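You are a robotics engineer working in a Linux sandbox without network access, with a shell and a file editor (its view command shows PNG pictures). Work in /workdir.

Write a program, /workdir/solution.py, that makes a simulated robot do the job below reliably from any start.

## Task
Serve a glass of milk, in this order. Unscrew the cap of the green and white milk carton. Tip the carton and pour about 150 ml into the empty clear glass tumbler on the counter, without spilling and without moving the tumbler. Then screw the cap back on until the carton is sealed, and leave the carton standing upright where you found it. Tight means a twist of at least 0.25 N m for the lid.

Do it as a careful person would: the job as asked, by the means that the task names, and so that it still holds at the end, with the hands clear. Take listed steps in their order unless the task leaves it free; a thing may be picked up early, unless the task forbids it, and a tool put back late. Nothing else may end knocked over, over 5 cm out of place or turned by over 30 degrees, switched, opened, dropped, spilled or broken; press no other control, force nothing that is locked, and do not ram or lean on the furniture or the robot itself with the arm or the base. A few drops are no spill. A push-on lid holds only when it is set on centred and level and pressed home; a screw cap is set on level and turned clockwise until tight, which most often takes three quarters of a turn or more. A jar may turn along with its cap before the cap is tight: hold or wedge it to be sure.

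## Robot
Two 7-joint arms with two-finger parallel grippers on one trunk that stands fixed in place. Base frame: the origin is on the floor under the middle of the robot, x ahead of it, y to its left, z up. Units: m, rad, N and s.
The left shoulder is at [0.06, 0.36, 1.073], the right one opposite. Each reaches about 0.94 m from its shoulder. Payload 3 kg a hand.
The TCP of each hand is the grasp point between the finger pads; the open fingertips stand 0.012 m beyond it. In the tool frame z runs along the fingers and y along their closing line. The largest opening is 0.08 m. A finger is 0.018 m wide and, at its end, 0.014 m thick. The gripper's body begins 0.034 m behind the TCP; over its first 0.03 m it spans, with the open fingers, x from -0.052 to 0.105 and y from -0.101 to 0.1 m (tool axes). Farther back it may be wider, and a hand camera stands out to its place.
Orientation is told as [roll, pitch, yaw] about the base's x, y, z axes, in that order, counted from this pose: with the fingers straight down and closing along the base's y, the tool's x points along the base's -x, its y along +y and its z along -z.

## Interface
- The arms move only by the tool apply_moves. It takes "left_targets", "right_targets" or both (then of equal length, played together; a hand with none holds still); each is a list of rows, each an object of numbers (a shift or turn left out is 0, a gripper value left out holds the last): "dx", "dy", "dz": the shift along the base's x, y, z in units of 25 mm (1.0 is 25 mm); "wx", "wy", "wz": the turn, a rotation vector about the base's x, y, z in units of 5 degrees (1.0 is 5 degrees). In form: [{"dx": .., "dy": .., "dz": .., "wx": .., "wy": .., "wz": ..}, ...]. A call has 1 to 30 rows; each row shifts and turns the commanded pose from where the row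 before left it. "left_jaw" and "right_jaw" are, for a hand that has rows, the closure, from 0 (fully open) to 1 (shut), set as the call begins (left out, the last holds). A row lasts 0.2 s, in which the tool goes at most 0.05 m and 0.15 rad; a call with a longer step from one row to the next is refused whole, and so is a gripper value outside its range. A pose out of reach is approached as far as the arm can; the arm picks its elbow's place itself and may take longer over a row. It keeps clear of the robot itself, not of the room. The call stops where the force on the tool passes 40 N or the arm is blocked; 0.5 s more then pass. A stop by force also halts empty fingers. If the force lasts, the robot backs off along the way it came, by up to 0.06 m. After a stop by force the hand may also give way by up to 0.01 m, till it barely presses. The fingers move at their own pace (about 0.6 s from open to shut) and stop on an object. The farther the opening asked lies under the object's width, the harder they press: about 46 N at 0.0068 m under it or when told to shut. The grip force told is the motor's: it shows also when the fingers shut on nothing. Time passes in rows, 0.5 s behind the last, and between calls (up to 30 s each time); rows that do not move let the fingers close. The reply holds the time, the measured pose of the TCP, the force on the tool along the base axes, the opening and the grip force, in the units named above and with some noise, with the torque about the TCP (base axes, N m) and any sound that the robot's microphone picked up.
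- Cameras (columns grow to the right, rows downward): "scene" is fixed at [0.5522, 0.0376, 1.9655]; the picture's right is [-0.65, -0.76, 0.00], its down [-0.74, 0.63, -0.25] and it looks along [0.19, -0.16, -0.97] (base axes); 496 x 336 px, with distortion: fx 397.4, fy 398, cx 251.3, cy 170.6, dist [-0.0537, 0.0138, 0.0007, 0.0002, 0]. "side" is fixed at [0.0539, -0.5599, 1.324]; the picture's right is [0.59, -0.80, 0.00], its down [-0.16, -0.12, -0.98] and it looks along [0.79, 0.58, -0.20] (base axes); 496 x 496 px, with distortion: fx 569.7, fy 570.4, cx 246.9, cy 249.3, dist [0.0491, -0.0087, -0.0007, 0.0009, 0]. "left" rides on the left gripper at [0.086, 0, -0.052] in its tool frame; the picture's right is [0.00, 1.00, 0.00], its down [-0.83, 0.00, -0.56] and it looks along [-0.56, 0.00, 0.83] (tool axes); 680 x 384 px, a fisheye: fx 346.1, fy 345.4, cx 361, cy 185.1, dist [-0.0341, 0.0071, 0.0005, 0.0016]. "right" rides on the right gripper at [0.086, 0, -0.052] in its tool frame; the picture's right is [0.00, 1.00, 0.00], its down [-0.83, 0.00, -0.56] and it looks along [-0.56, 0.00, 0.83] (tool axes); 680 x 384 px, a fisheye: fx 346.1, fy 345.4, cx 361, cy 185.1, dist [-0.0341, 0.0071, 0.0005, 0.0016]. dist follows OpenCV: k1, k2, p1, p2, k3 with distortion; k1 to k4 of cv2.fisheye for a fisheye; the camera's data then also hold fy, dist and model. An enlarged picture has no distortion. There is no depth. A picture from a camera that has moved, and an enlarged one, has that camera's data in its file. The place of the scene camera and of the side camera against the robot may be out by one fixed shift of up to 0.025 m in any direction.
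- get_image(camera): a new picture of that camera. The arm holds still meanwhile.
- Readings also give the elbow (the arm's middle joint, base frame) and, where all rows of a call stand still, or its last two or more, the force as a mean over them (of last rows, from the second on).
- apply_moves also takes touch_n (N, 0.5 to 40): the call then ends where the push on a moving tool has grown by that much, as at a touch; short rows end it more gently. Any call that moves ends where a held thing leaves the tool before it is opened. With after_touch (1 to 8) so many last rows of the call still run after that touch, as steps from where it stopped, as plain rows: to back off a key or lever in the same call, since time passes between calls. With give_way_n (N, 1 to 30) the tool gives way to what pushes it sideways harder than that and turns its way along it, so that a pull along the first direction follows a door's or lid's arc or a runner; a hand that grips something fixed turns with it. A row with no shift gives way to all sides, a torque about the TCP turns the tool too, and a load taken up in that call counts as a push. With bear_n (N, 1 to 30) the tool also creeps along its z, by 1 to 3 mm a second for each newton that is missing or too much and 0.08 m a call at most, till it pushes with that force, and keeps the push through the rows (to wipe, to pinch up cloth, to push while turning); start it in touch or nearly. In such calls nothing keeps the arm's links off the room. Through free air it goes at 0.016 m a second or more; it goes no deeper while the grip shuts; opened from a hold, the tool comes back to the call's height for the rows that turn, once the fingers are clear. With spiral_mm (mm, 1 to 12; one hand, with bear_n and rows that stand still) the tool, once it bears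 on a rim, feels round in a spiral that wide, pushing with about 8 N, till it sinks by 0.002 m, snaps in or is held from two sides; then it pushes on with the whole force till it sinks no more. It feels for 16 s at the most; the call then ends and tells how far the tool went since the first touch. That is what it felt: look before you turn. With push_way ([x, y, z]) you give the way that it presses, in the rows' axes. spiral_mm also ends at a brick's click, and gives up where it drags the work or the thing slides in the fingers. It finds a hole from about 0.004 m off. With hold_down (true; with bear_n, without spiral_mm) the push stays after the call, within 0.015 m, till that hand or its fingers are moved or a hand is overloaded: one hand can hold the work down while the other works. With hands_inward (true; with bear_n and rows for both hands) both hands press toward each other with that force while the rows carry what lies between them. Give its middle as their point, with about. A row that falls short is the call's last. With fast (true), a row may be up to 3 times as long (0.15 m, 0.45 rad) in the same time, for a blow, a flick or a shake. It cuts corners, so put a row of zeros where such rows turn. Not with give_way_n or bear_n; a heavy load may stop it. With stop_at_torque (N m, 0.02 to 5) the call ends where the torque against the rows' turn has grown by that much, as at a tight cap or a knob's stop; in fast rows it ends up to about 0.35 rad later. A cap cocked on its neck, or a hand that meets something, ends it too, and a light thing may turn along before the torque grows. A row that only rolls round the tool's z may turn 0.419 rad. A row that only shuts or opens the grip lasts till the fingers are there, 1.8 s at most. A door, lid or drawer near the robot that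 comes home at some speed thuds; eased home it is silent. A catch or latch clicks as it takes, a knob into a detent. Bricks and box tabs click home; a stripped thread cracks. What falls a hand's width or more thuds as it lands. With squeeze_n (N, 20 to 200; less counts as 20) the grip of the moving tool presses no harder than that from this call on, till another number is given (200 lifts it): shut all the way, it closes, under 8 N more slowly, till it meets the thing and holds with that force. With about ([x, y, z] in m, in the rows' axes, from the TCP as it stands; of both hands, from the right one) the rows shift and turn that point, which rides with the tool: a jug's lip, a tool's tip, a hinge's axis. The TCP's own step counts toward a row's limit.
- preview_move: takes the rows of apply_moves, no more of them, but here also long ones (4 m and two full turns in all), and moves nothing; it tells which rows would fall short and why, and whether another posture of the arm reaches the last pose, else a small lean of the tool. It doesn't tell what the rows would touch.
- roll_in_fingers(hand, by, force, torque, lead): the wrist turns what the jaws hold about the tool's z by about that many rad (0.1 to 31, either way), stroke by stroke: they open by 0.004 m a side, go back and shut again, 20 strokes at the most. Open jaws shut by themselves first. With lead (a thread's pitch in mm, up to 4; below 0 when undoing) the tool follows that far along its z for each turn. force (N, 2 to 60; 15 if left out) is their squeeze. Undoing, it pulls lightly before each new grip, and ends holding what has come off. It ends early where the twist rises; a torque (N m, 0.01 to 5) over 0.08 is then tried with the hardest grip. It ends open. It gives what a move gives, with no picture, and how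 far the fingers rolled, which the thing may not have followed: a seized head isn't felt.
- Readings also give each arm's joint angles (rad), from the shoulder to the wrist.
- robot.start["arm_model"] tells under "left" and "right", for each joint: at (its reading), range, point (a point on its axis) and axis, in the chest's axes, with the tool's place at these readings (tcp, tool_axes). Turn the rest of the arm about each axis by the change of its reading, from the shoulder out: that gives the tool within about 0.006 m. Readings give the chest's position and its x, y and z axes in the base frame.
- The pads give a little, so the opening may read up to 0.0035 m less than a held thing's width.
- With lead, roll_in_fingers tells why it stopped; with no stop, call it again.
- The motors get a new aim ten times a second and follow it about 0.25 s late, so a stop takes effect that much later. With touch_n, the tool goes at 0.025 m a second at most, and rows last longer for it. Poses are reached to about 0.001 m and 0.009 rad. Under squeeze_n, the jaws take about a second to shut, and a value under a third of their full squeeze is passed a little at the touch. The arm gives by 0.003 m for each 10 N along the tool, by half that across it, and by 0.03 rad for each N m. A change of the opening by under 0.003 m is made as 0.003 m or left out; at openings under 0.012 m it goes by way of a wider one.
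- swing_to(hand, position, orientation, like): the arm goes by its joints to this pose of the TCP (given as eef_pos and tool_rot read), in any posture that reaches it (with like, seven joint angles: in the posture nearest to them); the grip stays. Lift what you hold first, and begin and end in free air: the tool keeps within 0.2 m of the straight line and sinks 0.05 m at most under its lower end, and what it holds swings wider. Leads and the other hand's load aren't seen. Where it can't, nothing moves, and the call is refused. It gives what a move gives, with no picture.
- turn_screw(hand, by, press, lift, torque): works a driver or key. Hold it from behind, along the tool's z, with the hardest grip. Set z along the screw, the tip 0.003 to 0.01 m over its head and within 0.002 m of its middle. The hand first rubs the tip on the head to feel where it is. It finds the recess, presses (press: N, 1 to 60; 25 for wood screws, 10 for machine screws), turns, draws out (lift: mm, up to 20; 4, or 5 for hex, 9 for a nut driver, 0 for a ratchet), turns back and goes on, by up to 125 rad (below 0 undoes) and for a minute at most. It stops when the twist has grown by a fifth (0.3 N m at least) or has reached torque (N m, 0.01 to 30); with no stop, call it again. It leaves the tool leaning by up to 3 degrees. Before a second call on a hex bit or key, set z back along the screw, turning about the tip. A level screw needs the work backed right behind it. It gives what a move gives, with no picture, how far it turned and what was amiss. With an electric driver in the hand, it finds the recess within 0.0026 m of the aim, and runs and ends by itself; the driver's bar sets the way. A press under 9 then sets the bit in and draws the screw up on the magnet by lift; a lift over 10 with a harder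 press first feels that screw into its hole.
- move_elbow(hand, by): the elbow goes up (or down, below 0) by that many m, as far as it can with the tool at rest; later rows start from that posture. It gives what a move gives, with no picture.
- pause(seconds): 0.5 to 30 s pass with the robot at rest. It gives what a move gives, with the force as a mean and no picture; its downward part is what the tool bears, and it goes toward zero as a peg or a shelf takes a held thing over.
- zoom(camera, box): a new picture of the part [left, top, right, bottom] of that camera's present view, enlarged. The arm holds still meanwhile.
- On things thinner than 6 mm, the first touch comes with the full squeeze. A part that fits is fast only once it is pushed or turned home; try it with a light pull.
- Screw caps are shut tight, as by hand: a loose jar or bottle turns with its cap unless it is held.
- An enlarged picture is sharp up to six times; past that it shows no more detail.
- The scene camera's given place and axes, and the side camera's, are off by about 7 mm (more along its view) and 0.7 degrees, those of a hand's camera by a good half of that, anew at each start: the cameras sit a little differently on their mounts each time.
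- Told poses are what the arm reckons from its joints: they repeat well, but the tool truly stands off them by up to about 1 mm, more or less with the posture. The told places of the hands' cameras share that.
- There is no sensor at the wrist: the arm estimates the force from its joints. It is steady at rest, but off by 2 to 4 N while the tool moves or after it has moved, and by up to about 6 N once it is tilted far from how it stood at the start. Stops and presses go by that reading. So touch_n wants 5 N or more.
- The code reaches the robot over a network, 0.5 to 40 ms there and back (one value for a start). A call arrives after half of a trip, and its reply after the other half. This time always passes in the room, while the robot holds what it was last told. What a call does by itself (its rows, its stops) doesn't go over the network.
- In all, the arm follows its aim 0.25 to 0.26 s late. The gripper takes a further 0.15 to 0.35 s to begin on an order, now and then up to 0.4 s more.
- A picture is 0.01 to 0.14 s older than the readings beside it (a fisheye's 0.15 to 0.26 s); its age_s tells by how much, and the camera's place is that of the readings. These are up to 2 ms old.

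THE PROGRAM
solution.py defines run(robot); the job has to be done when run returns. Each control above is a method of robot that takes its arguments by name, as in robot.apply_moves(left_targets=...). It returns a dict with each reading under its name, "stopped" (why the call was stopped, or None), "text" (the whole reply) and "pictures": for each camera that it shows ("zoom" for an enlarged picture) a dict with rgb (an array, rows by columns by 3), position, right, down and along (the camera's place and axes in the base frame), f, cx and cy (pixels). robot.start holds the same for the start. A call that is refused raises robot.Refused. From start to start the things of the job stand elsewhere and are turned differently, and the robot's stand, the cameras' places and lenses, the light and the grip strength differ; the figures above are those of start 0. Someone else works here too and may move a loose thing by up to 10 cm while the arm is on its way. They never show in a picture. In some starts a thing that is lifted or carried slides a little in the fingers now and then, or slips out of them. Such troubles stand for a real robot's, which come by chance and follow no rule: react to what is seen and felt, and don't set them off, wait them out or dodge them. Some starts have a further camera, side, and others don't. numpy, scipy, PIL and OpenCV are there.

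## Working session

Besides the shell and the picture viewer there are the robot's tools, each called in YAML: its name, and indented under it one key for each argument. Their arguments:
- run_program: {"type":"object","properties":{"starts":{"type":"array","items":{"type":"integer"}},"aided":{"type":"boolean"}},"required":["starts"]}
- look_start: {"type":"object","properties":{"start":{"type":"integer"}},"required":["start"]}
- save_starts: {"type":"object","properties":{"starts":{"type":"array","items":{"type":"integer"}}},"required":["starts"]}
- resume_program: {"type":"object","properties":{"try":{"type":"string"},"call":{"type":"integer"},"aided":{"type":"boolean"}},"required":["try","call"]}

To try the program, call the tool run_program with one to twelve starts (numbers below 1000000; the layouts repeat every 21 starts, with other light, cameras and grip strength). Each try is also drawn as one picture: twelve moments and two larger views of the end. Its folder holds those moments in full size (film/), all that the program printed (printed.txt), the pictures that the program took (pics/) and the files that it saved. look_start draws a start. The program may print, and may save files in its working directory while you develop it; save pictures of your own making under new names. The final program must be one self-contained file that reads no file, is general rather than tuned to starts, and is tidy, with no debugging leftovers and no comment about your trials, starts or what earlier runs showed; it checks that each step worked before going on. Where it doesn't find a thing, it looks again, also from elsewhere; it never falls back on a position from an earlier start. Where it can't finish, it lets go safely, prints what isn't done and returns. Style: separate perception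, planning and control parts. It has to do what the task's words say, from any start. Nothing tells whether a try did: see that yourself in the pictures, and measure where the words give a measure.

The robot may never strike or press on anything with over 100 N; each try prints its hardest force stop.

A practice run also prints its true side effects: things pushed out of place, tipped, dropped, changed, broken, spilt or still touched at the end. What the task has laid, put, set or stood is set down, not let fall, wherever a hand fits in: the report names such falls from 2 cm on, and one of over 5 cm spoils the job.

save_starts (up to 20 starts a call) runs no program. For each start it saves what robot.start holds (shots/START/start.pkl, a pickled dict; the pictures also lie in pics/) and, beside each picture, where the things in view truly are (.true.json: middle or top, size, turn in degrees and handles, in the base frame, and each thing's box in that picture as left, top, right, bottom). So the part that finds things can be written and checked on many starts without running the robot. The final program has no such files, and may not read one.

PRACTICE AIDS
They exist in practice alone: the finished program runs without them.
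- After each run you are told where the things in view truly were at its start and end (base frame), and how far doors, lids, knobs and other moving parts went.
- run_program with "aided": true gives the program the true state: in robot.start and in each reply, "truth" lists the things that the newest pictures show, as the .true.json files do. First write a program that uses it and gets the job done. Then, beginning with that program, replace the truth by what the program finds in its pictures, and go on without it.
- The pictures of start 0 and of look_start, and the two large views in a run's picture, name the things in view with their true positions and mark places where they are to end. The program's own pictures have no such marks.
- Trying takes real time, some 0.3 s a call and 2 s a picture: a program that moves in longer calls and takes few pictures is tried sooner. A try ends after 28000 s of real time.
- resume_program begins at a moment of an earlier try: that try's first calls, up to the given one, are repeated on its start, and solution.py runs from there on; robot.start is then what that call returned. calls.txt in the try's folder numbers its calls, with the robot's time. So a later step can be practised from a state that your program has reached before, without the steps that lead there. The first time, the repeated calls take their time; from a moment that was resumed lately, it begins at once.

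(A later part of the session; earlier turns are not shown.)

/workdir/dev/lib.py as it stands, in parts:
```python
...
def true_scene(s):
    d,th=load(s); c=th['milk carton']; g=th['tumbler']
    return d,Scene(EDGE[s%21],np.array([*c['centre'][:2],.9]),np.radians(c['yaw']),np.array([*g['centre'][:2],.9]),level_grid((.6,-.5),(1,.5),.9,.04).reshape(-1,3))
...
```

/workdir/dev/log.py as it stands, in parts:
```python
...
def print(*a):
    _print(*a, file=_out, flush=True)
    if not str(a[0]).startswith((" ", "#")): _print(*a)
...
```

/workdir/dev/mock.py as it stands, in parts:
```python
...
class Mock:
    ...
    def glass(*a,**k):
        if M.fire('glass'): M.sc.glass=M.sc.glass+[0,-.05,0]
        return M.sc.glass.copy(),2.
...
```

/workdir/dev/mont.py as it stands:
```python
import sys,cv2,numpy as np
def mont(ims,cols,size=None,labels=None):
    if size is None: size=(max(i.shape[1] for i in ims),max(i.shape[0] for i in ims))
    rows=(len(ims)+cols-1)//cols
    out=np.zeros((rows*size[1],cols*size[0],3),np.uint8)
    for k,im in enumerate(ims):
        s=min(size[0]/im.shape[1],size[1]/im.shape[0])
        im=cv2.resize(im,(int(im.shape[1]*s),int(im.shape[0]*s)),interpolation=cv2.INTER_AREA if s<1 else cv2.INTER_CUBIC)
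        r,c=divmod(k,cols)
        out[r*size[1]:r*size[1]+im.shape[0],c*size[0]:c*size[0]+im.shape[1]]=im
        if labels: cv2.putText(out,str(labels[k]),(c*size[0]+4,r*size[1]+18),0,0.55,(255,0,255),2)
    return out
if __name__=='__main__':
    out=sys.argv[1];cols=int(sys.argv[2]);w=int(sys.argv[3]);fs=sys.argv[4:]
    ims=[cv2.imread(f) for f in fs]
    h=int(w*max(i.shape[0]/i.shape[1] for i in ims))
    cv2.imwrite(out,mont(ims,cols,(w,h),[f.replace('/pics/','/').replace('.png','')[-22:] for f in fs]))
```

```bash
cd /workdir && for s in 2 9; do echo == $s; sed -n '/> start_thread/,$p' runs/012_start$s/log.txt | head -70 | cut -c1-230; done; ls runs/012_start9 runs/012_start9/film; cat dev/mock.py
```

```text
== 2
  [163 238.1] > start_thread
   [164 240.0]    z [ 0.5844 -0.0182  1.1711] 153 [1.3 0.6 0.4] Mz -0.17 | A -6.5 -0.22 {}
   [165 241.9]    z [ 0.5839 -0.0189  1.1613] 153 [2.7 0.7 4.6] Mz 0.03 | A -11.2 -0.25 {'touch_n': 6}
   [165 241.9] lower right ends [-0.2 -0.2  0.3] F [2.7 0.7 4.6] 
   [166 243.0]    z [ 0.5842 -0.0188  1.1615] 153 [2.2 0.6 6. ] Mz 0.02 | A -12.7 -0.24 {'bear_n': 6}
   [167 245.6]    z [ 0.5837 -0.0192  1.1605] 73 [1.7 0.  5.6] Mz -0.05 | A -13.5 -0.22 {'bear_n': 6, 'stop_at_torque': 0.35}
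   [168 246.9]    z [ 0.5839 -0.0195  1.1627] 73 [ 1.7  0.2 -4.7] Mz 0.02 | A -3.4 -0.16 {}
  [168 246.9] start_thread False lid [0.584, -0.019, 1.154] y-49.0 t0 
  [168 246.9] > park_cap
   [169 248.3] apply_moves STOP: stopped in row 4 (right hand): the force on the tool passed its limit at 48 N (the readings are from after the
   [169 248.3] apply_moves text: stops so far: 1, the hardest at 48 N
   [169 248.3] ! park_cap Trouble('the right hand was stopped in row 4 (right hand): the force on the tool passed its limit at 48 N (the readings are from after the stop); the 
  [169 248.3] ! close_carton Trouble('the right hand was stopped in row 4 (right hand): the force on the tool passed its limit at 48 N (the readings are from after the stop); the 
 [169 248.3] > recover
  [169 248.3] > park_cap
   [170 249.5] MISS right [  0.5  -1.3 -11.7] [ 0.5839 -0.0195  1.203   1.274   0.      0.    ] [-0.312  0.374  1.094  1.482 -0.339  1.487 -0.494]
   [171 250.6] apply_moves STOP: stopped in row 4 (left hand): the force on the tool passed its limit at 40 N (the readings are from after the 
   [171 250.6] apply_moves text: stops so far: 2, the hardest at 48 N
   [171 250.6] ! park_cap Trouble('the right hand was stopped in row 4 (left hand): the force on the tool passed its limit at 40 N (the readings are from after the stop); the c
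  [171 250.6] ! recover Trouble('the right hand was stopped in row 4 (left hand): the force on the tool passed its limit at 40 N (the readings are from after the stop); the c
Not done: screw the cap on (the right hand was stopped in row 4 (left hand): the force on the tool passed its limit at 40 N (the readings are from after the stop); the commanded pose is now the measured one).
 [171 250.6] > put_back
  [171 250.6] > carry
   [173 252.2] update q=0.25 [-13.7   1. ] -3.0 milk carton [0.583, -0.026, 1.056] y15.0 t7 (0.3s)
   [173 252.2] ! carry Slipped('what the left hand held has slipped')
  [173 252.2] ! put_back Slipped('what the left hand held has slipped')
 [173 252.2] > recover
  [173 252.2] > park_cap
   [174 253.4] apply_moves STOP: stopped in row 2 (right hand): the force on the tool passed its limit at 44 N (the readings are from after the
   [174 253.4] apply_moves text: stops so far: 3, the hardest at 48 N
   [174 253.4] ! park_cap Trouble('the right hand was stopped in row 2 (right hand): the force on the tool passed its limit at 44 N (the readings are from after the stop); the 
  [174 253.4] ! recover Trouble('the right hand was stopped in row 2 (right hand): the force on the tool passed its limit at 44 N (the readings are from after the stop); the 
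Not done: put the carton back (the right hand was stopped in row 2 (right hand): the force on the tool passed its limit at 44 N (the readings are from after the stop); the commanded pose is now the measured one).
 [174 253.4] end
== 9
  [165 256.1] > start_thread
   [166 258.3]    z [ 0.5837 -0.0633  1.1714] 21 [-2.1 -0.9  2.2] Mz 0.05 | A -3.8 -0.42 {}
   [167 260.1] apply_moves STOP: stopped in row 6 (left hand): the force on the tool changed by as much as was asked; the commanded pose now li
   [167 260.1]    z [ 0.5837 -0.0628  1.1655] 21 [-0.8 -1.7  1.7] Mz 0.09 | A -5.0 -0.28 {'touch_n': 6}
   [167 260.1] lower left ends [0.2 0.6 4.5] F [-0.8 -1.7  1.7] 
   [168 261.2]    z [ 0.5836 -0.0629  1.1644] 21 [-0.3 -2.   4.2] Mz 0.06 | A -8.8 -0.17 {'bear_n': 6}
   [169 263.7]    z [ 0.5831 -0.0634  1.1594] -60 [-3.3 -3.   6.7] Mz -0.02 | A -8.0 -0.42 {'bear_n': 6, 'stop_at_torque': 0.35}
   [170 265.0]    z [ 0.5833 -0.0632  1.1613] -59 [-1.8 -3.2 -3.4] Mz -0.16 | A 0.4 -0.35 {}
   [171 265.9]    z [ 0.5831 -0.0628  1.1599] -59 [-1.9 -4.1  0.6] Mz -0.08 | A -4.2 -0.34 {}
  [171 265.9] start_thread True lid [0.584, -0.062, 1.151] y43.0 t0 
  [171 265.9] > tighten
   [172 266.7]    z [ 0.5832 -0.0632  1.1595] -67 [-4.1 -2.7  3. ] Mz -0.13 | A -5.6 -0.43 {}
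   [173 267.4]    z [ 0.5833 -0.0631  1.1594] -75 [-3.2 -2.4  2.6] Mz -0.1 | A -6.9 -0.2 {}
   [174 268.1]    z [ 0.583  -0.0634  1.1595] -83 [-2.5 -2.2  2.8] Mz -0.03 | A -5.8 -0.52 {}
   [175 268.8]    z [ 0.5833 -0.0633  1.1596] -91 [-3.5 -1.1  1.3] Mz -0.07 | A -4.4 -0.35 {}
   [176 269.6]    z [ 0.5836 -0.0628  1.1596] -99 [-4.2 -2.9  3.1] Mz -0.07 | A -5.1 -0.4 {}
   [177 270.3]    z [ 0.5832 -0.0632  1.1595] -107 [-1.9 -2.9  1.3] Mz -0.05 | A -5.5 -0.25 {}
   [178 271.0]    z [ 0.5833 -0.0633  1.159 ] -115 [-4.1 -1.5  1.8] Mz -0.15 | A -6.2 -0.13 {}
   [179 271.7]    z [ 0.5832 -0.0631  1.159 ] -123 [-4.8 -1.8  3.2] Mz -0.12 | A -5.9 -0.18 {}
   [180 272.4]    z [ 0.5834 -0.0631  1.159 ] -131 [-3.5 -3.9  3.2] Mz -0.01 | A -5.1 -0.16 {}
   [181 273.1]    z [ 0.5834 -0.0629  1.159 ] -139 [-2.7 -3.3  2.7] Mz -0.04 | A -5.6 -0.19 {}
   [182 273.9]    z [ 0.5834 -0.0634  1.1587] -147 [-3.5 -1.7  2.9] Mz -0.07 | A -4.9 -0.19 {}
   [183 274.6]    z [ 0.583  -0.0628  1.1586] -155 [-3.5 -3.1  3.2] Mz -0.04 | A -6.0 -0.34 {}
   [184 275.4]    z [ 0.5832 -0.0631  1.1584] -163 [-2.7 -2.7  4.2] Mz -0.03 | A -6.7 -0.31 {}
   [185 276.5]    z [ 0.5837 -0.0627  1.1579] -163 [-0.2 -2.   1.2] Mz 0.06 | A -3.7 -0.25 {'left_jaw': 0.4375}
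   [186 282.0]    z [ 0.5835 -0.0623  1.1579] 21 [-0.1 -1.6  1. ] Mz -0.13 | A -2.4 -0.18 {}
   [187 283.7]    z [ 0.5837 -0.0627  1.158 ] 21 [-0.3 -2.3  1. ] Mz -0.15 | A -1.8 -0.2 {'left_jaw': 1.0}
   [187 283.7] shut left 0.026 49.2 
   [188 284.4]    z [ 0.5839 -0.0628  1.1579] 13 [-3.1 -1.8  1.4] Mz -0.01 | A -1.9 -0.24 {}
   [189 285.1]    z [ 0.584  -0.0632  1.1577] 5 [-1.7 -2.2  1.4] Mz -0.04 | A -1.9 -0.19 {}
   [190 285.8]    z [ 0.584  -0.0627  1.1578] -3 [-2.6 -2.8  1.3] Mz -0.13 | A -2.3 -0.25 {}
   [191 286.5]    z [ 0.5839 -0.0635  1.1576] -11 [-0.4 -3.2  1.4] Mz -0.1 | A -2.4 -0.24 {}
   [192 287.2]    z [ 0.5836 -0.0635  1.1576] -19 [-1.4 -3.4  0.8] Mz -0.04 | A -2.3 -0.24 {}
   [193 288.0]    z [ 0.5835 -0.0634  1.1575] -27 [-2.8 -2.9 -0.2] Mz -0.01 | A -4.4 -0.2 {}
   [194 288.9]    z [ 0.5834 -0.0634  1.1574] -35 [-3.1 -2.6  1.1] Mz -0.04 | A -4.1 -0.14 {}
   [195 289.6]    z [ 0.5835 -0.063   1.1573] -43 [-2.2 -4.9  0.7] Mz -0.07 | A -3.2 -0.19 {}
   [196 290.3]    z [ 0.5836 -0.0638  1.1572] -51 [-2.8 -4.6  2.1] Mz -0.08 | A -4.5 -0.24 {}
   [197 291.1]    z [ 0.5831 -0.063   1.1572] -59 [-1.4 -5.9  0.9] Mz 0.06 | A -4.2 -0.4 {}
   [198 291.8]    z [ 0.5831 -0.0644  1.1574] -67 [-3.2 -4.4  0.3] Mz 0.23 | A -4.2 -0.63 {}
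   [199 292.6]    z [ 0.583  -0.0643  1.1571] -71 [-1.9 -5.   0.5] Mz 0.18 | A -3.8 -0.67 {}
   [200 293.4]    z [ 0.5827 -0.0639  1.1574] -74 [-3.1 -4.2  0.4] Mz 0.31 | A -4.4 -0.77 {}
   [201 294.1]    z [ 0.5831 -0.0636  1.1574] -78 [-4.  -4.9  0.3] Mz 0.36 | A -5.4 -0.89 {}
   [202 294.8]    z [ 0.583  -0.0638  1.1575] -83 [-3.7 -3.9  1.8] Mz 0.36 | A -4.4 -0.76 {}
   [203 295.6]    z [ 0.5828 -0.0637  1.157 ] -86 [-3.  -3.5  1.1] Mz 0.49 | A -6.1 -0.94 {}
   [204 296.7]    z [ 0.5842 -0.0626  1.1568] -87 [-1.3 -0.7  0.4] Mz -0.07 | A -2.5 -0.24 {'left_jaw': 0.4375}
  [204 296.7] tighten 292 deg 
 [207 302.4] > put_back
  [207 302.4] > carry
   [209 303.2] update q=0.81 [-1.4  0.9] -4.6 milk carton [0.583, -0.062, 1.036] y-36.0 t0 
   [211 304.1] update q=0.81 [-1.3  1. ] -4.5 milk carton [0.584, -0.062, 1.036] y-37.0 t0 
   [213 307.4] update q=0.86 [-1.4  0.9] -4.7 milk carton [0.741, -0.108, 1.036] y-36.0 t0 
  [213 307.4] > set_down
   [214 310.4] apply_moves STOP: stopped in row 11 (right hand): the force on the tool changed by as much as was asked; the commanded pose now 
   [214 310.4] lower right ends [-1.2  0.7  1.7] F [-3.6  6.8 -1.7] 
  [217 314.2] carton_seen_at True milk carton [0.742, -0.109, 1.016] y-36.0 t0 
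 [218 316.1] end
runs/012_start9:
calls.txt
film
film.png
log.txt
pics
printed.txt
rec.pkl
solution.py

runs/012_start9/film:
00_0s.png
01_17s.png
02_39s.png
03_61s.png
04_71s.png
05_92s.png
06_133s.png
07_161s.png
08_190s.png
09_226s.png
10_270s.png
11_316s.png
"""Kinematic stand-in for the robot: checks row limits, reach and clearances along whatever the job executes."""
import sys
from lib import *
exec(compile(open('/workdir/src/e_job.py').read(),'e_job','exec'))
import lib
class Refused(Exception): pass
class Mock:
    Refused=Refused
    def __init__(s,start,events=()):
        s.start,s.sc=true_scene(start); s.P=Planner(s.start); s.events=list(events); s.t=0; s.n=0
        s.q={h:s.P.arms[h].home.copy() for h in HANDS}; s.p={h:np.array(s.start[h+'_eef_pos']) for h in HANDS}; s.R={h:FINGERS_DOWN.copy() for h in HANDS}
        s.w={h:.08 for h in HANDS}; s.cap=None; s.capin=None; s.holder=None; s.milk=0; s.fill=700; s.thread=280.; s.worst={}; s.job=None; s.Mz=0; s.seat=None
    def where(s):
        f=sys._getframe(); o=[]
        while f:
            if f.f_code.co_filename=='e_job' and f.f_code.co_name not in('serve','persist','run','<listcomp>','<lambda>'): o.append(f.f_code.co_name)
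            f=f.f_back
        return '/'.join(o[::-1])
    def fire(s,kind):
        w=s.where()
        for e in s.events:
            if e[0]==kind and e[1] in w:
                if e[2]>0: e[2]-=1; return False
                s.events.remove(e); print('   event',kind,'in',w); return True
    def reply(s,stopped=None):
        r=dict(clock=s.t,stopped=stopped,text='')
        for h in HANDS:
            with warnings.catch_warnings():
                warnings.simplefilter('ignore'); rot=Rotation.from_matrix(s.R[h]@FINGERS_DOWN).as_euler('xyz')
            r.update({h+'_eef_pos':s.p[h].tolist(),h+'_tool_rot':rot.tolist(),h+'_width':s.w[h],h+'_joint angles':s.q[h].tolist(),h+'_moment':[0,0,s.Mz],
                      h+'_contact_force':[0,0,8. if h==s.holder and s.seat is not None and s.capin and s.thread>30 and s.p[s.capin][2]>s.seat+.004 else 0.]})
        return r
    def pose(s,h):
        a=Rotation.from_matrix(s.R[h]@FINGERS_DOWN)
        with warnings.catch_warnings():
            warnings.simplefilter('ignore'); e=a.as_euler('ZYZ')*[1,-1,-1]
        return np.r_[s.p[h],e]
    def check(s,h):
        arm=s.P.arms[h]; path,free=arm.follow(s.q[h],s.pose(h)[None,None]); s.q[h]=path[0,-1]
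        c,r=body_balls(arm,path,s.pose(h)[None,None]); keep=np.ones(len(r),bool)
        w=s.where()
        if 'cap' in w.split('/')[-1] : keep[-6:]=False
        gap=room_gaps(s.sc,c[:,:,keep],r[keep])[0][0]; o=HANDS[h=='left']
        apart=gap_between(c[:,:,:-6],r[:-6],*[x[...,:-6,:] if x.ndim>1 else x[:-6] for x in body_balls(s.P.arms[o],s.q[o],s.pose(o))])[0]
        for k,v in (('free',free[0]),('gap',gap),('apart',apart)):
            if v<s.worst.get(k,(9,))[0]: s.worst[k]=(round(float(v),3),h,w)
    def apply_moves(s,**k):
        h='left' if 'left_targets' in k else 'right'; rows=k[h+'_targets']; s.n+=1; assert 1<=len(rows)<=30
        rows=np.array([[r[x] for x in('dx','dy','dz','wx','wy','wz')] for r in rows])*np.repeat([.025,np.radians(5)],3)
        for r in rows:
            pure=not r[:3].any() and np.linalg.norm(np.cross(r[3:],s.R[h][:,2]))<1e-3
            if np.linalg.norm(r[:3])>.05 or np.linalg.norm(r[3:])>(.419 if pure else .15): raise AssertionError(f'row too long {r} in {s.where()}')
        if h+'_jaw' in k:
            w=(1-k[h+'_jaw'])*.08; s.w[h]=w
            if w>0:
                if s.holder==h: s.holder=None
                if s.capin==h:
                    s.capin=None; s.Mz=0
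                    if s.p[h][2]<.93: s.cap=np.r_[s.p[h][:2],.9]
            elif abs(s.R[h][2,2])<.5: s.holder=h; s.w[h]=.0665
            elif s.cap is None or np.linalg.norm(s.cap[:2]-s.p[h][:2])<.01: s.capin=h; s.cap=None; s.w[h]=.026
        if 'bear_n' in k and s.capin==h and s.thread<=0: s.seat=None if s.fire('miss') else s.p[h][2]
        for r in rows:
            s.p[h]=s.p[h]+r[:3]; s.R[h]=turn(r[3:])@s.R[h]; s.t+=.2; s.check(h)
            if s.capin==h and s.seat is not None: s.thread-=np.degrees(r[5]); s.Mz=max(0,(s.thread-270)*.026)
            if s.holder:
                tilt=np.arccos(np.clip(s.R[s.holder][2,0],-1,1)); vols=np.arange(20,931,5.); held=np.interp(tilt,tilt_holding(vols)[::-1],vols[::-1])
                s.milk+=max(s.fill-s.milk-held,0)*.2/3
        s.t+=.5
        if s.capin==h and s.thread<=0 and s.fire('drop'):
            s.capin=None; s.w[h]=0; s.cap=np.array([s.sc.edge+.08,s.p[h][1],.9]); return s.reply('the held thing left the tool')
        return s.reply()
    def swing_to(s,hand,position,orientation,like):
        s.p[hand]=np.array(position); s.R[hand]=Rotation.from_euler('xyz',orientation).as_matrix()@FINGERS_DOWN; s.q[hand]=np.array(like); s.t+=3; s.check(hand); return s.reply()
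    def roll_in_fingers(s,hand,**k):
        s.thread=0; s.seat=None; s.capin=hand; s.w[hand]=.026; s.t+=30
        for _ in range(10): s.R[hand]=turn([0,0,.1])@s.R[hand]; s.check(hand)
        return s.reply('it has come off its thread')
    def pause(s,seconds): s.t+=seconds; return s.reply()
    def get_image(s,camera): return dict(pictures={camera:camera})
def play(start,events=()):
    M=Mock(start,[list(e) for e in events]); g=globals()
    class V:
        def __init__(s,p,m=None): s.position=M.p.get(p)
    class W:
        def __init__(s,*a): s.slide=np.zeros(3)
        def update(s,p):
            if M.fire('slide'): s.slide=np.array([-.004,.001,.1])
            return 0.2 if M.fire('slip') else .9
    class G:
        def __init__(s,*a): pass
        def read(s,p,most): return max(M.milk,13),.6 if M.milk>10 else .1
    def unmoved(*a):
        if M.fire('move'): M.sc.carton=M.sc.carton+[0,.05,0]; return False
        return True
    def glass(*a,**k):
        if M.fire('glass'): M.sc.glass=M.sc.glass+[0,-.05,0]
        return M.sc.glass.copy(),2.
    def cap(v,guess,reach):
        if M.fire('capmove'): M.cap=M.cap+[.03,.05,0]
        return M.cap if M.cap is not None and np.abs(M.cap-guess).max()<reach else None
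    new=dict(View=V,GripWatch=W,LevelGauge=G,calibrate=lambda p:({h:0 for h in HANDS},[],M.sc.bare),find_carton=lambda v:([*M.sc.carton[:2],M.sc.carton_yaw],.6),find_glass=glass,
        find_edge=lambda *a:M.sc.edge,carton_unmoved=unmoved,carton_seen_at=lambda *a:True,find_spout=lambda v,gs,c:(gs,.7),find_cap=cap,find_rim=lambda v,gl:(gl,.1 if M.fire('rim') else .6))
    g.update(new); vars(lib).update(new)
    time.sleep=lambda t:None
    run(M); print(start,events,f't={M.t:.0f} calls {M.n} milk {M.milk:.0f} thread {M.thread:.0f} held {M.holder} left {M.events}\n     ',M.worst,flush=True)
if __name__=='__main__':
    if sys.argv[1]=='ev':
        for ev in ([('move','reach',1)],[('slip','hold_carton',0)],[('slip','sight',1)],[('slip','visit',1)],[('slip','tip',0)],[('slip','close_carton/sight',0)],[('slip','put_back',1)],[('slide','sight',1),('slide','visit',1)],
                   [('drop','park',2)],[('drop','fetch',4)],[('capmove','fetch',0)],[('miss','start',0)]*2,[('glass','pour',0)],[('rim','visit',1)]): play(int(sys.argv[2]),ev)
    else:
        for s in sys.argv[1:]: play(int(s))
```

```bash
cd /workdir && for s in 2 5 9 12; do echo == $s; grep -E " read |find_rim|find_glass" runs/012_start$s/log.txt | cut -c1-110 | awk '{$1="";print}' | tail -22; done; cat runs/012_start9/printed.txt
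```

```text
== 2
 168.1] read 13 ml q=0.15 tilt 60.1 age 0.167 Fz -8.0
 169.2] read 13 ml q=0.14 tilt 65.1 age 0.192 Fz -8.6
 170.8] read 13 ml q=0.08 tilt 68.6 age 0.197 Fz -7.7
 171.5] read 13 ml q=0.14 tilt 71.3 age 0.19 Fz -8.2
 172.3] read 13 ml q=0.10 tilt 73.4 age 0.182 Fz -8.5
 173.3] read 13 ml q=0.09 tilt 75.1 age 0.177 Fz -7.4
 174.2] read 13 ml q=0.15 tilt 76.5 age 0.176 Fz -8.5
 174.9] read 13 ml q=0.13 tilt 77.6 age 0.192 Fz -8.6
 176.0] read 13 ml q=0.07 tilt 78.6 age 0.174 Fz -8.7
 176.8] read 13 ml q=0.10 tilt 79.4 age 0.19 Fz -8.1
 177.7] read 13 ml q=0.20 tilt 80.2 age 0.199 Fz -7.9
 178.7] read 13 ml q=0.69 tilt 81.0 age 0.167 Fz -8.5
 179.5] read 13 ml q=0.63 tilt 81.8 age 0.193 Fz -9.0
 180.2] read 24 ml q=0.69 tilt 82.6 age 0.199 Fz -8.7
 181.0] read 37 ml q=0.69 tilt 83.4 age 0.181 Fz -8.7
 181.7] read 54 ml q=0.66 tilt 84.2 age 0.174 Fz -8.9
 182.5] read 73 ml q=0.63 tilt 85.0 age 0.189 Fz -8.6
 183.2] read 83 ml q=0.74 tilt 85.3 age 0.172 Fz -7.5
 184.0] read 97 ml q=0.73 tilt 85.6 age 0.177 Fz -7.1
 184.8] read 116 ml q=0.69 tilt 85.9 age 0.17 Fz -6.7
 185.6] read 128 ml q=0.73 tilt 86.2 age 0.185 Fz -6.3
 189.5] read 140 ml q=0.75 tilt 56.2 age 0.184 Fz -6.4
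== 5
 152.2] find_glass [ 0.7801 -0.1632 0.9 ] m=2.37 err [ 1.1 -6.2]
 152.2] find_rim [ 0.6 -0.3 2. ] q=0.57
 156.7] find_rim [-0.2 -0.3 1.3] q=0.59
 159.8] find_rim [-0.3 -0.2 1.1] q=0.62
 164.0] find_rim [-0.4 -0.2 1.2] q=0.66
 166.1] read 13 ml q=0.10 tilt 53.0 age 0.166 Fz -9.5
 167.4] read 13 ml q=0.13 tilt 60.1 age 0.181 Fz -10.9
 168.6] read 13 ml q=0.14 tilt 65.1 age 0.173 Fz -10.6
 170.2] read 13 ml q=0.15 tilt 68.6 age 0.18 Fz -9.7
 171.1] read 13 ml q=0.15 tilt 71.3 age 0.17 Fz -9.4
 171.8] read 13 ml q=0.49 tilt 73.4 age 0.173 Fz -10.7
 172.7] read 17 ml q=0.62 tilt 75.1 age 0.187 Fz -10.3
 173.5] read 30 ml q=0.62 tilt 76.5 age 0.157 Fz -10.5
 174.3] read 46 ml q=0.66 tilt 77.6 age 0.16 Fz -9.4
 175.1] read 56 ml q=0.66 tilt 78.6 age 0.174 Fz -9.4
 175.9] read 69 ml q=0.56 tilt 79.4 age 0.177 Fz -10.0
 176.7] read 87 ml q=0.60 tilt 79.8 age 0.18 Fz -9.2
 177.5] read 99 ml q=0.55 tilt 80.1 age 0.184 Fz -8.1
 178.3] read 108 ml q=0.55 tilt 80.4 age 0.164 Fz -8.5
 179.1] read 122 ml q=0.55 tilt 80.7 age 0.187 Fz -9.1
 179.9] read 134 ml q=0.59 tilt 81.0 age 0.157 Fz -9.0
 183.7] read 140 ml q=0.59 tilt 51.0 age 0.18 Fz -8.8
== 9
 177.6] find_rim [-0.4 -0.2 -0.8] q=0.58
 179.7] read 67 ml q=0.05 tilt 53.0 age 0.237 Fz -6.2
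 180.8] read 13 ml q=0.10 tilt 60.1 age 0.228 Fz -4.7
 182.1] read 13 ml q=0.05 tilt 65.1 age 0.229 Fz -6.9
 183.7] read 13 ml q=0.07 tilt 68.6 age 0.216 Fz -5.5
 184.4] read 33 ml q=0.07 tilt 71.3 age 0.241 Fz -5.6
 185.2] read 62 ml q=0.08 tilt 73.4 age 0.233 Fz -5.2
 186.3] read 50 ml q=0.07 tilt 75.1 age 0.244 Fz -6.8
 187.0] read 13 ml q=0.08 tilt 76.5 age 0.246 Fz -7.7
 187.8] read 64 ml q=0.19 tilt 77.6 age 0.238 Fz -6.4
 189.0] read 69 ml q=0.27 tilt 78.6 age 0.219 Fz -7.6
 189.7] read 13 ml q=0.41 tilt 79.4 age 0.244 Fz -6.7
 190.5] read 13 ml q=0.67 tilt 80.2 age 0.246 Fz -6.1
 191.2] read 20 ml q=0.68 tilt 81.0 age 0.238 Fz -6.3
 192.0] read 30 ml q=0.70 tilt 81.8 age 0.229 Fz -6.2
 192.8] read 45 ml q=0.68 tilt 82.6 age 0.245 Fz -6.6
 193.5] read 64 ml q=0.56 tilt 83.4 age 0.236 Fz -4.7
 194.3] read 79 ml q=0.55 tilt 83.7 age 0.218 Fz -3.7
 195.0] read 99 ml q=0.55 tilt 84.0 age 0.243 Fz -7.0
 195.8] read 112 ml q=0.57 tilt 84.3 age 0.225 Fz -4.0
 196.5] read 126 ml q=0.62 tilt 84.6 age 0.24 Fz -4.6
 200.3] read 142 ml q=0.60 tilt 54.6 age 0.229 Fz -3.2
== 12
 221.9] find_rim [-0.6 0.4 -0.6] q=0.55
 225.9] find_rim [-0.7 0.2 -0.6] q=0.58
 230.5] find_rim [-0.5 0.3 -0.5] q=0.51
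 232.3] read 31 ml q=0.12 tilt 53.0 age 0.199 Fz -5.8
 233.5] read 35 ml q=0.14 tilt 60.1 age 0.187 Fz -5.8
 234.6] read 26 ml q=0.14 tilt 65.1 age 0.185 Fz -4.9
 236.1] read 13 ml q=0.13 tilt 68.6 age 0.174 Fz -5.8
 236.8] read 31 ml q=0.12 tilt 71.3 age 0.194 Fz -5.5
 237.6] read 24 ml q=0.14 tilt 73.4 age 0.181 Fz -4.8
 238.7] read 31 ml q=0.27 tilt 75.1 age 0.198 Fz -5.1
 239.4] read 13 ml q=0.58 tilt 76.5 age 0.185 Fz -4.7
 240.2] read 13 ml q=0.60 tilt 77.6 age 0.171 Fz -5.6
 240.9] read 45 ml q=0.60 tilt 78.6 age 0.168 Fz -5.7
 241.7] read 56 ml q=0.70 tilt 79.4 age 0.188 Fz -3.2
 242.4] read 67 ml q=0.64 tilt 80.2 age 0.174 Fz -4.5
 243.2] read 81 ml q=0.67 tilt 80.5 age 0.194 Fz -5.2
 243.9] read 97 ml q=0.64 tilt 80.8 age 0.18 Fz -4.0
 244.7] read 102 ml q=0.66 tilt 81.2 age 0.187 Fz -4.1
 245.4] read 116 ml q=0.69 tilt 81.5 age 0.183 Fz -4.7
 246.2] read 122 ml q=0.66 tilt 81.8 age 0.17 Fz -4.6
 247.0] read 138 ml q=0.63 tilt 82.1 age 0.19 Fz -4.4
 250.5] read 148 ml q=0.67 tilt 52.1 age 0.195 Fz -3.8
```

```bash
cd /workdir/dev && cat t19.py; cat > t25.py <<'E'
from lib import *
for s in range(21):
    d,sc=true_scene(s); print(s,sc.edge,sc.carton[:2],round(np.degrees(sc.carton_yaw)),sc.glass[:2],'depth',round(sc.carton[0]-sc.edge,3),round(sc.glass[0]-sc.edge,3),'dy',round(sc.glass[1]-sc.carton[1],3),d['chest position'],d['left_eef_pos'],d['right_eef_pos'])
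E
python t25.py; OMP_NUM_THREADS=1 python t19.py | cut -c1-200
```

```text
from lib import *
for s in range(21):
    d,sc=true_scene(s); P=Planner(d); t=time.time(); pl=P.plan(sc); t1=time.time()-t
    if pl is None: print(s,'none'); continue
    arm=P.arms[pl.holder]; q=arm.follow(pl.ready_posture,between(np.vstack([pl.reach,pl.carry]),4)[None])[0][0,-1]
    r,c=P.cap_route(pl,sc,parking_places(sc,pl.helper),q)
    print(s,sc.edge,pl.holder,f'{pl.cost:.2f} {t1:.1f}s',round(NECK_HEIGHT-pl.neck[0],3),'lift',round(pl.carry[0,2]-pl.reach[2,2],2),'work',pl.carry[-1,1:4:2],'carton',sc.carton[:2],'glass',sc.glass[:2],'park',r[0,1],r[-1,:4],f'{c:.2f}')
0 0.75 [0.795 0.083] -10 [ 0.811 -0.273] depth 0.045 0.061 dy -0.356 [-0.0001, -0.0001, 1.0729] [0.6102, 0.2448, 1.2842] [0.4469, -0.1894, 1.3681]
1 0.7 [0.739 0.147] -105 [ 0.734 -0.162] depth 0.039 0.034 dy -0.309 [-0.0002, -0.0, 1.0731] [0.507, 0.3191, 1.3324] [0.5049, -0.1232, 1.3548]
2 0.7 [ 0.743 -0.019] 15 [ 0.779 -0.161] depth 0.043 0.079 dy -0.142 [-0.0001, 0.0002, 1.0729] [0.5874, 0.1934, 1.2863] [0.4288, -0.2267, 1.3351]
3 0.75 [0.843 0.102] -129 [ 0.856 -0.163] depth 0.093 0.106 dy -0.265 [-0.0, -0.0, 1.0729] [0.4924, 0.1987, 1.3458] [0.572, -0.2719, 1.2921]
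4 0.65 [ 0.823 -0.092] 81 [ 0.691 -0.015] depth 0.173 0.041 dy 0.077 [0.0001, -0.0001, 1.073] [0.5013, 0.1369, 1.3339] [0.5925, -0.2831, 1.3279]
5 0.7 [0.809 0.068] -107 [ 0.779 -0.157] depth 0.109 0.079 dy -0.225 [0.0, -0.0001, 1.073] [0.5286, 0.1913, 1.2808] [0.541, -0.2348, 1.3497]
6 0.75 [0.928 0.106] -171 [ 0.918 -0.121] depth 0.178 0.168 dy -0.227 [0.0, 0.0003, 1.073] [0.5199, 0.3205, 1.3103] [0.5902, -0.1658, 1.2811]
7 0.7 [0.819 0.094] 69 [ 0.81  -0.198] depth 0.119 0.11 dy -0.292 [0.0, 0.0002, 1.0729] [0.5106, 0.2447, 1.3699] [0.4788, -0.1855, 1.2981]
8 0.65 [ 0.748 -0.02 ] 40 [ 0.691 -0.211] depth 0.098 0.041 dy -0.191 [0.0001, 0.0002, 1.0727] [0.4635, 0.1457, 1.3233] [0.4555, -0.3023, 1.314]
9 0.7 [ 0.743 -0.109] -36 [ 0.873 -0.241] depth 0.043 0.173 dy -0.132 [0.0001, -0.0, 1.0729] [0.4613, 0.1492, 1.3592] [0.5101, -0.4095, 1.3115]
10 0.7 [0.846 0.066] -100 [ 0.788 -0.258] depth 0.146 0.088 dy -0.324 [-0.0002, 0.0, 1.073] [0.5105, 0.1865, 1.2951] [0.4314, -0.222, 1.3278]
11 0.7 [0.778 0.069] -56 [ 0.774 -0.247] depth 0.078 0.074 dy -0.316 [0.0, 0.0, 1.073] [0.605, 0.3169, 1.3123] [0.517, -0.2668, 1.3092]
12 0.7 [0.855 0.026] -46 [ 0.833 -0.139] depth 0.155 0.133 dy -0.165 [0.0, 0.0002, 1.073] [0.5421, 0.2447, 1.3595] [0.6319, -0.2173, 1.2687]
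13 0.65 [0.76  0.071] 41 [ 0.694 -0.189] depth 0.11 0.044 dy -0.26 [0.0001, -0.0001, 1.0729] [0.5869, 0.3196, 1.2862] [0.4553, -0.1673, 1.3636]
14 0.75 [0.91  0.067] -59 [ 0.873 -0.103] depth 0.16 0.123 dy -0.17 [0.0, -0.0001, 1.073] [0.5867, 0.2351, 1.3089] [0.487, -0.2355, 1.298]
15 0.65 [0.8   0.104] 129 [ 0.733 -0.114] depth 0.15 0.083 dy -0.218 [0.0001, -0.0, 1.0731] [0.4383, 0.2062, 1.3621] [0.5099, -0.1548, 1.3386]
16 0.65 [0.705 0.04 ] -97 [ 0.748 -0.17 ] depth 0.055 0.098 dy -0.21 [-0.0, -0.0, 1.073] [0.5573, 0.228, 1.2774] [0.487, -0.2364, 1.2926]
17 0.65 [ 0.779 -0.017] -98 [ 0.806 -0.287] depth 0.129 0.156 dy -0.27 [0.0, 0.0001, 1.073] [0.5771, 0.1974, 1.2912] [0.5403, -0.3315, 1.2978]
18 0.7 [0.784 0.005] 30 [ 0.797 -0.135] depth 0.084 0.097 dy -0.14 [-0.0, -0.0001, 1.0732] [0.4582, 0.16, 1.3693] [0.5674, -0.3054, 1.3228]
19 0.7 [0.796 0.08 ] 147 [ 0.754 -0.062] depth 0.096 0.054 dy -0.142 [0.0, 0.0002, 1.0729] [0.5794, 0.2627, 1.2779] [0.5403, -0.2353, 1.289]
20 0.7 [0.781 0.103] 84 [ 0.808 -0.237] depth 0.081 0.108 dy -0.34 [0.0003, 0.0001, 1.073] [0.5468, 0.1965, 1.3418] [0.4601, -0.1531, 1.3653]
0 0.75 right 2.70 3.5s 0.14 lift 0.02 work [-0.06  -0.175] carton [0.795 0.083] glass [ 0.811 -0.273] park 0.33 [0.8   0.32  0.933 0.785] 0.35
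1 0.7 right 1.00 0.9s 0.14 lift 0.02 work [-0.06  -0.262] carton [0.739 0.147] glass [ 0.734 -0.162] park 0.33 [0.75  0.32  0.933 0.785] 0.33
2 0.7 left 0.68 1.4s 0.14 lift 0.02 work [-0.02   0.262] carton [ 0.743 -0.019] glass [ 0.779 -0.161] park -0.33 [ 0.75  -0.36   0.933 -0.785] 0.33
3 0.75 left 0.89 1.8s 0.14 lift 0.02 work [-0.02  0.89] carton [0.843 0.102] glass [ 0.856 -0.163] park -0.44 [ 0.8   -0.4    0.933  0.785] 0.35
4 0.65 right 4.41 1.8s 0.153 lift 0.02 work [-0.06  -0.157] carton [ 0.823 -0.092] glass [ 0.691 -0.015] park 0.33 [0.7   0.32  0.933 0.785] 0.30
5 0.7 right 1.04 0.8s 0.14 lift 0.02 work [-0.06  -0.297] carton [0.809 0.068] glass [ 0.779 -0.157] park 0.33 [0.75  0.32  0.933 0.785] 0.33
6 0.75 left 5.24 1.7s 0.14 lift 0.02 work [-0.02   0.157] carton [0.928 0.106] glass [ 0.918 -0.121] park -0.33 [ 0.8   -0.32   0.933 -0.785] 0.35
7 0.7 right 1.95 1.8s 0.14 lift 0.02 work [-0.06  -0.367] carton [0.819 0.094] glass [ 0.81  -0.198] park 0.33 [0.75  0.32  0.933 0.785] 0.33
8 0.65 left 0.90 2.2s 0.14 lift 0.02 work [-0.1    0.698] carton [ 0.748 -0.02 ] glass [ 0.691 -0.211] park -0.44 [ 0.7   -0.4    0.933 -0.785] 0.31
9 0.7 right 2.67 3.5s 0.14 lift 0.02 work [-0.06  -0.628] carton [ 0.743 -0.109] glass [ 0.873 -0.241] park 0.33 [0.75  0.32  0.933 0.785] 0.33
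10 0.7 right 3.09 2.8s 0.14 lift 0.02 work [-0.06  -0.175] carton [0.846 0.066] glass [ 0.788 -0.258] park 0.33 [0.75  0.32  0.933 0.785] 0.33
11 0.7 left 1.21 2.8s 0.14 lift 0.02 work [-0.02   0.593] carton [0.778 0.069] glass [ 0.774 -0.247] park -0.44 [ 0.75  -0.4    0.933 -0.785] 0.75
12 0.7 left 7.39 4.3s 0.153 lift 0.02 work [0.06  0.768] carton [0.855 0.026] glass [ 0.833 -0.139] park -0.33 [ 0.75  -0.32   0.933 -0.785] 0.33
13 0.65 left 0.88 1.7s 0.14 lift 0.02 work [-0.02   0.716] carton [0.76  0.071] glass [ 0.694 -0.189] park -0.33 [ 0.7   -0.36   0.933 -0.785] 0.31
14 0.75 left 3.77 1.5s 0.14 lift 0.02 work [0.06  0.541] carton [0.91  0.067] glass [ 0.873 -0.103] park -0.33 [ 0.8   -0.32   0.933 -0.785] 0.35
15 0.65 left 2.89 2.9s 0.14 lift 0.02 work [-0.02   0.681] carton [0.8   0.104] glass [ 0.733 -0.114] park -0.33 [ 0.7   -0.32   0.933 -0.785] 0.30
16 0.65 left 0.97 1.5s 0.14 lift 0.02 work [-0.1   -0.122] carton [0.705 0.04 ] glass [ 0.748 -0.17 ] park -0.44 [ 0.7   -0.4    0.933 -0.785] 0.31
17 0.65 left 2.96 3.7s 0.14 lift 0.02 work [-0.1  -0.14] carton [ 0.779 -0.017] glass [ 0.806 -0.287] park -0.44 [ 0.7   -0.4    0.933  1.571] 0.51
18 0.7 left 0.97 1.8s 0.14 lift 0.02 work [-0.02   0.524] carton [0.784 0.005] glass [ 0.797 -0.135] park -0.33 [ 0.75  -0.32   0.933 -0.785] 0.33
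19 0.7 right 1.04 1.7s 0.14 lift 0.02 work [-0.06  -0.576] carton [0.796 0.08 ] glass [ 0.754 -0.062] park 0.33 [0.75  0.32  0.933 0.785] 0.33
20 0.7 right 1.83 2.6s 0.14 lift 0.02 work [-0.06  -0.105] carton [0.781 0.103] glass [ 0.808 -0.237] park 0.33 [0.75  0.32  0.933 0.785] 0.33
```

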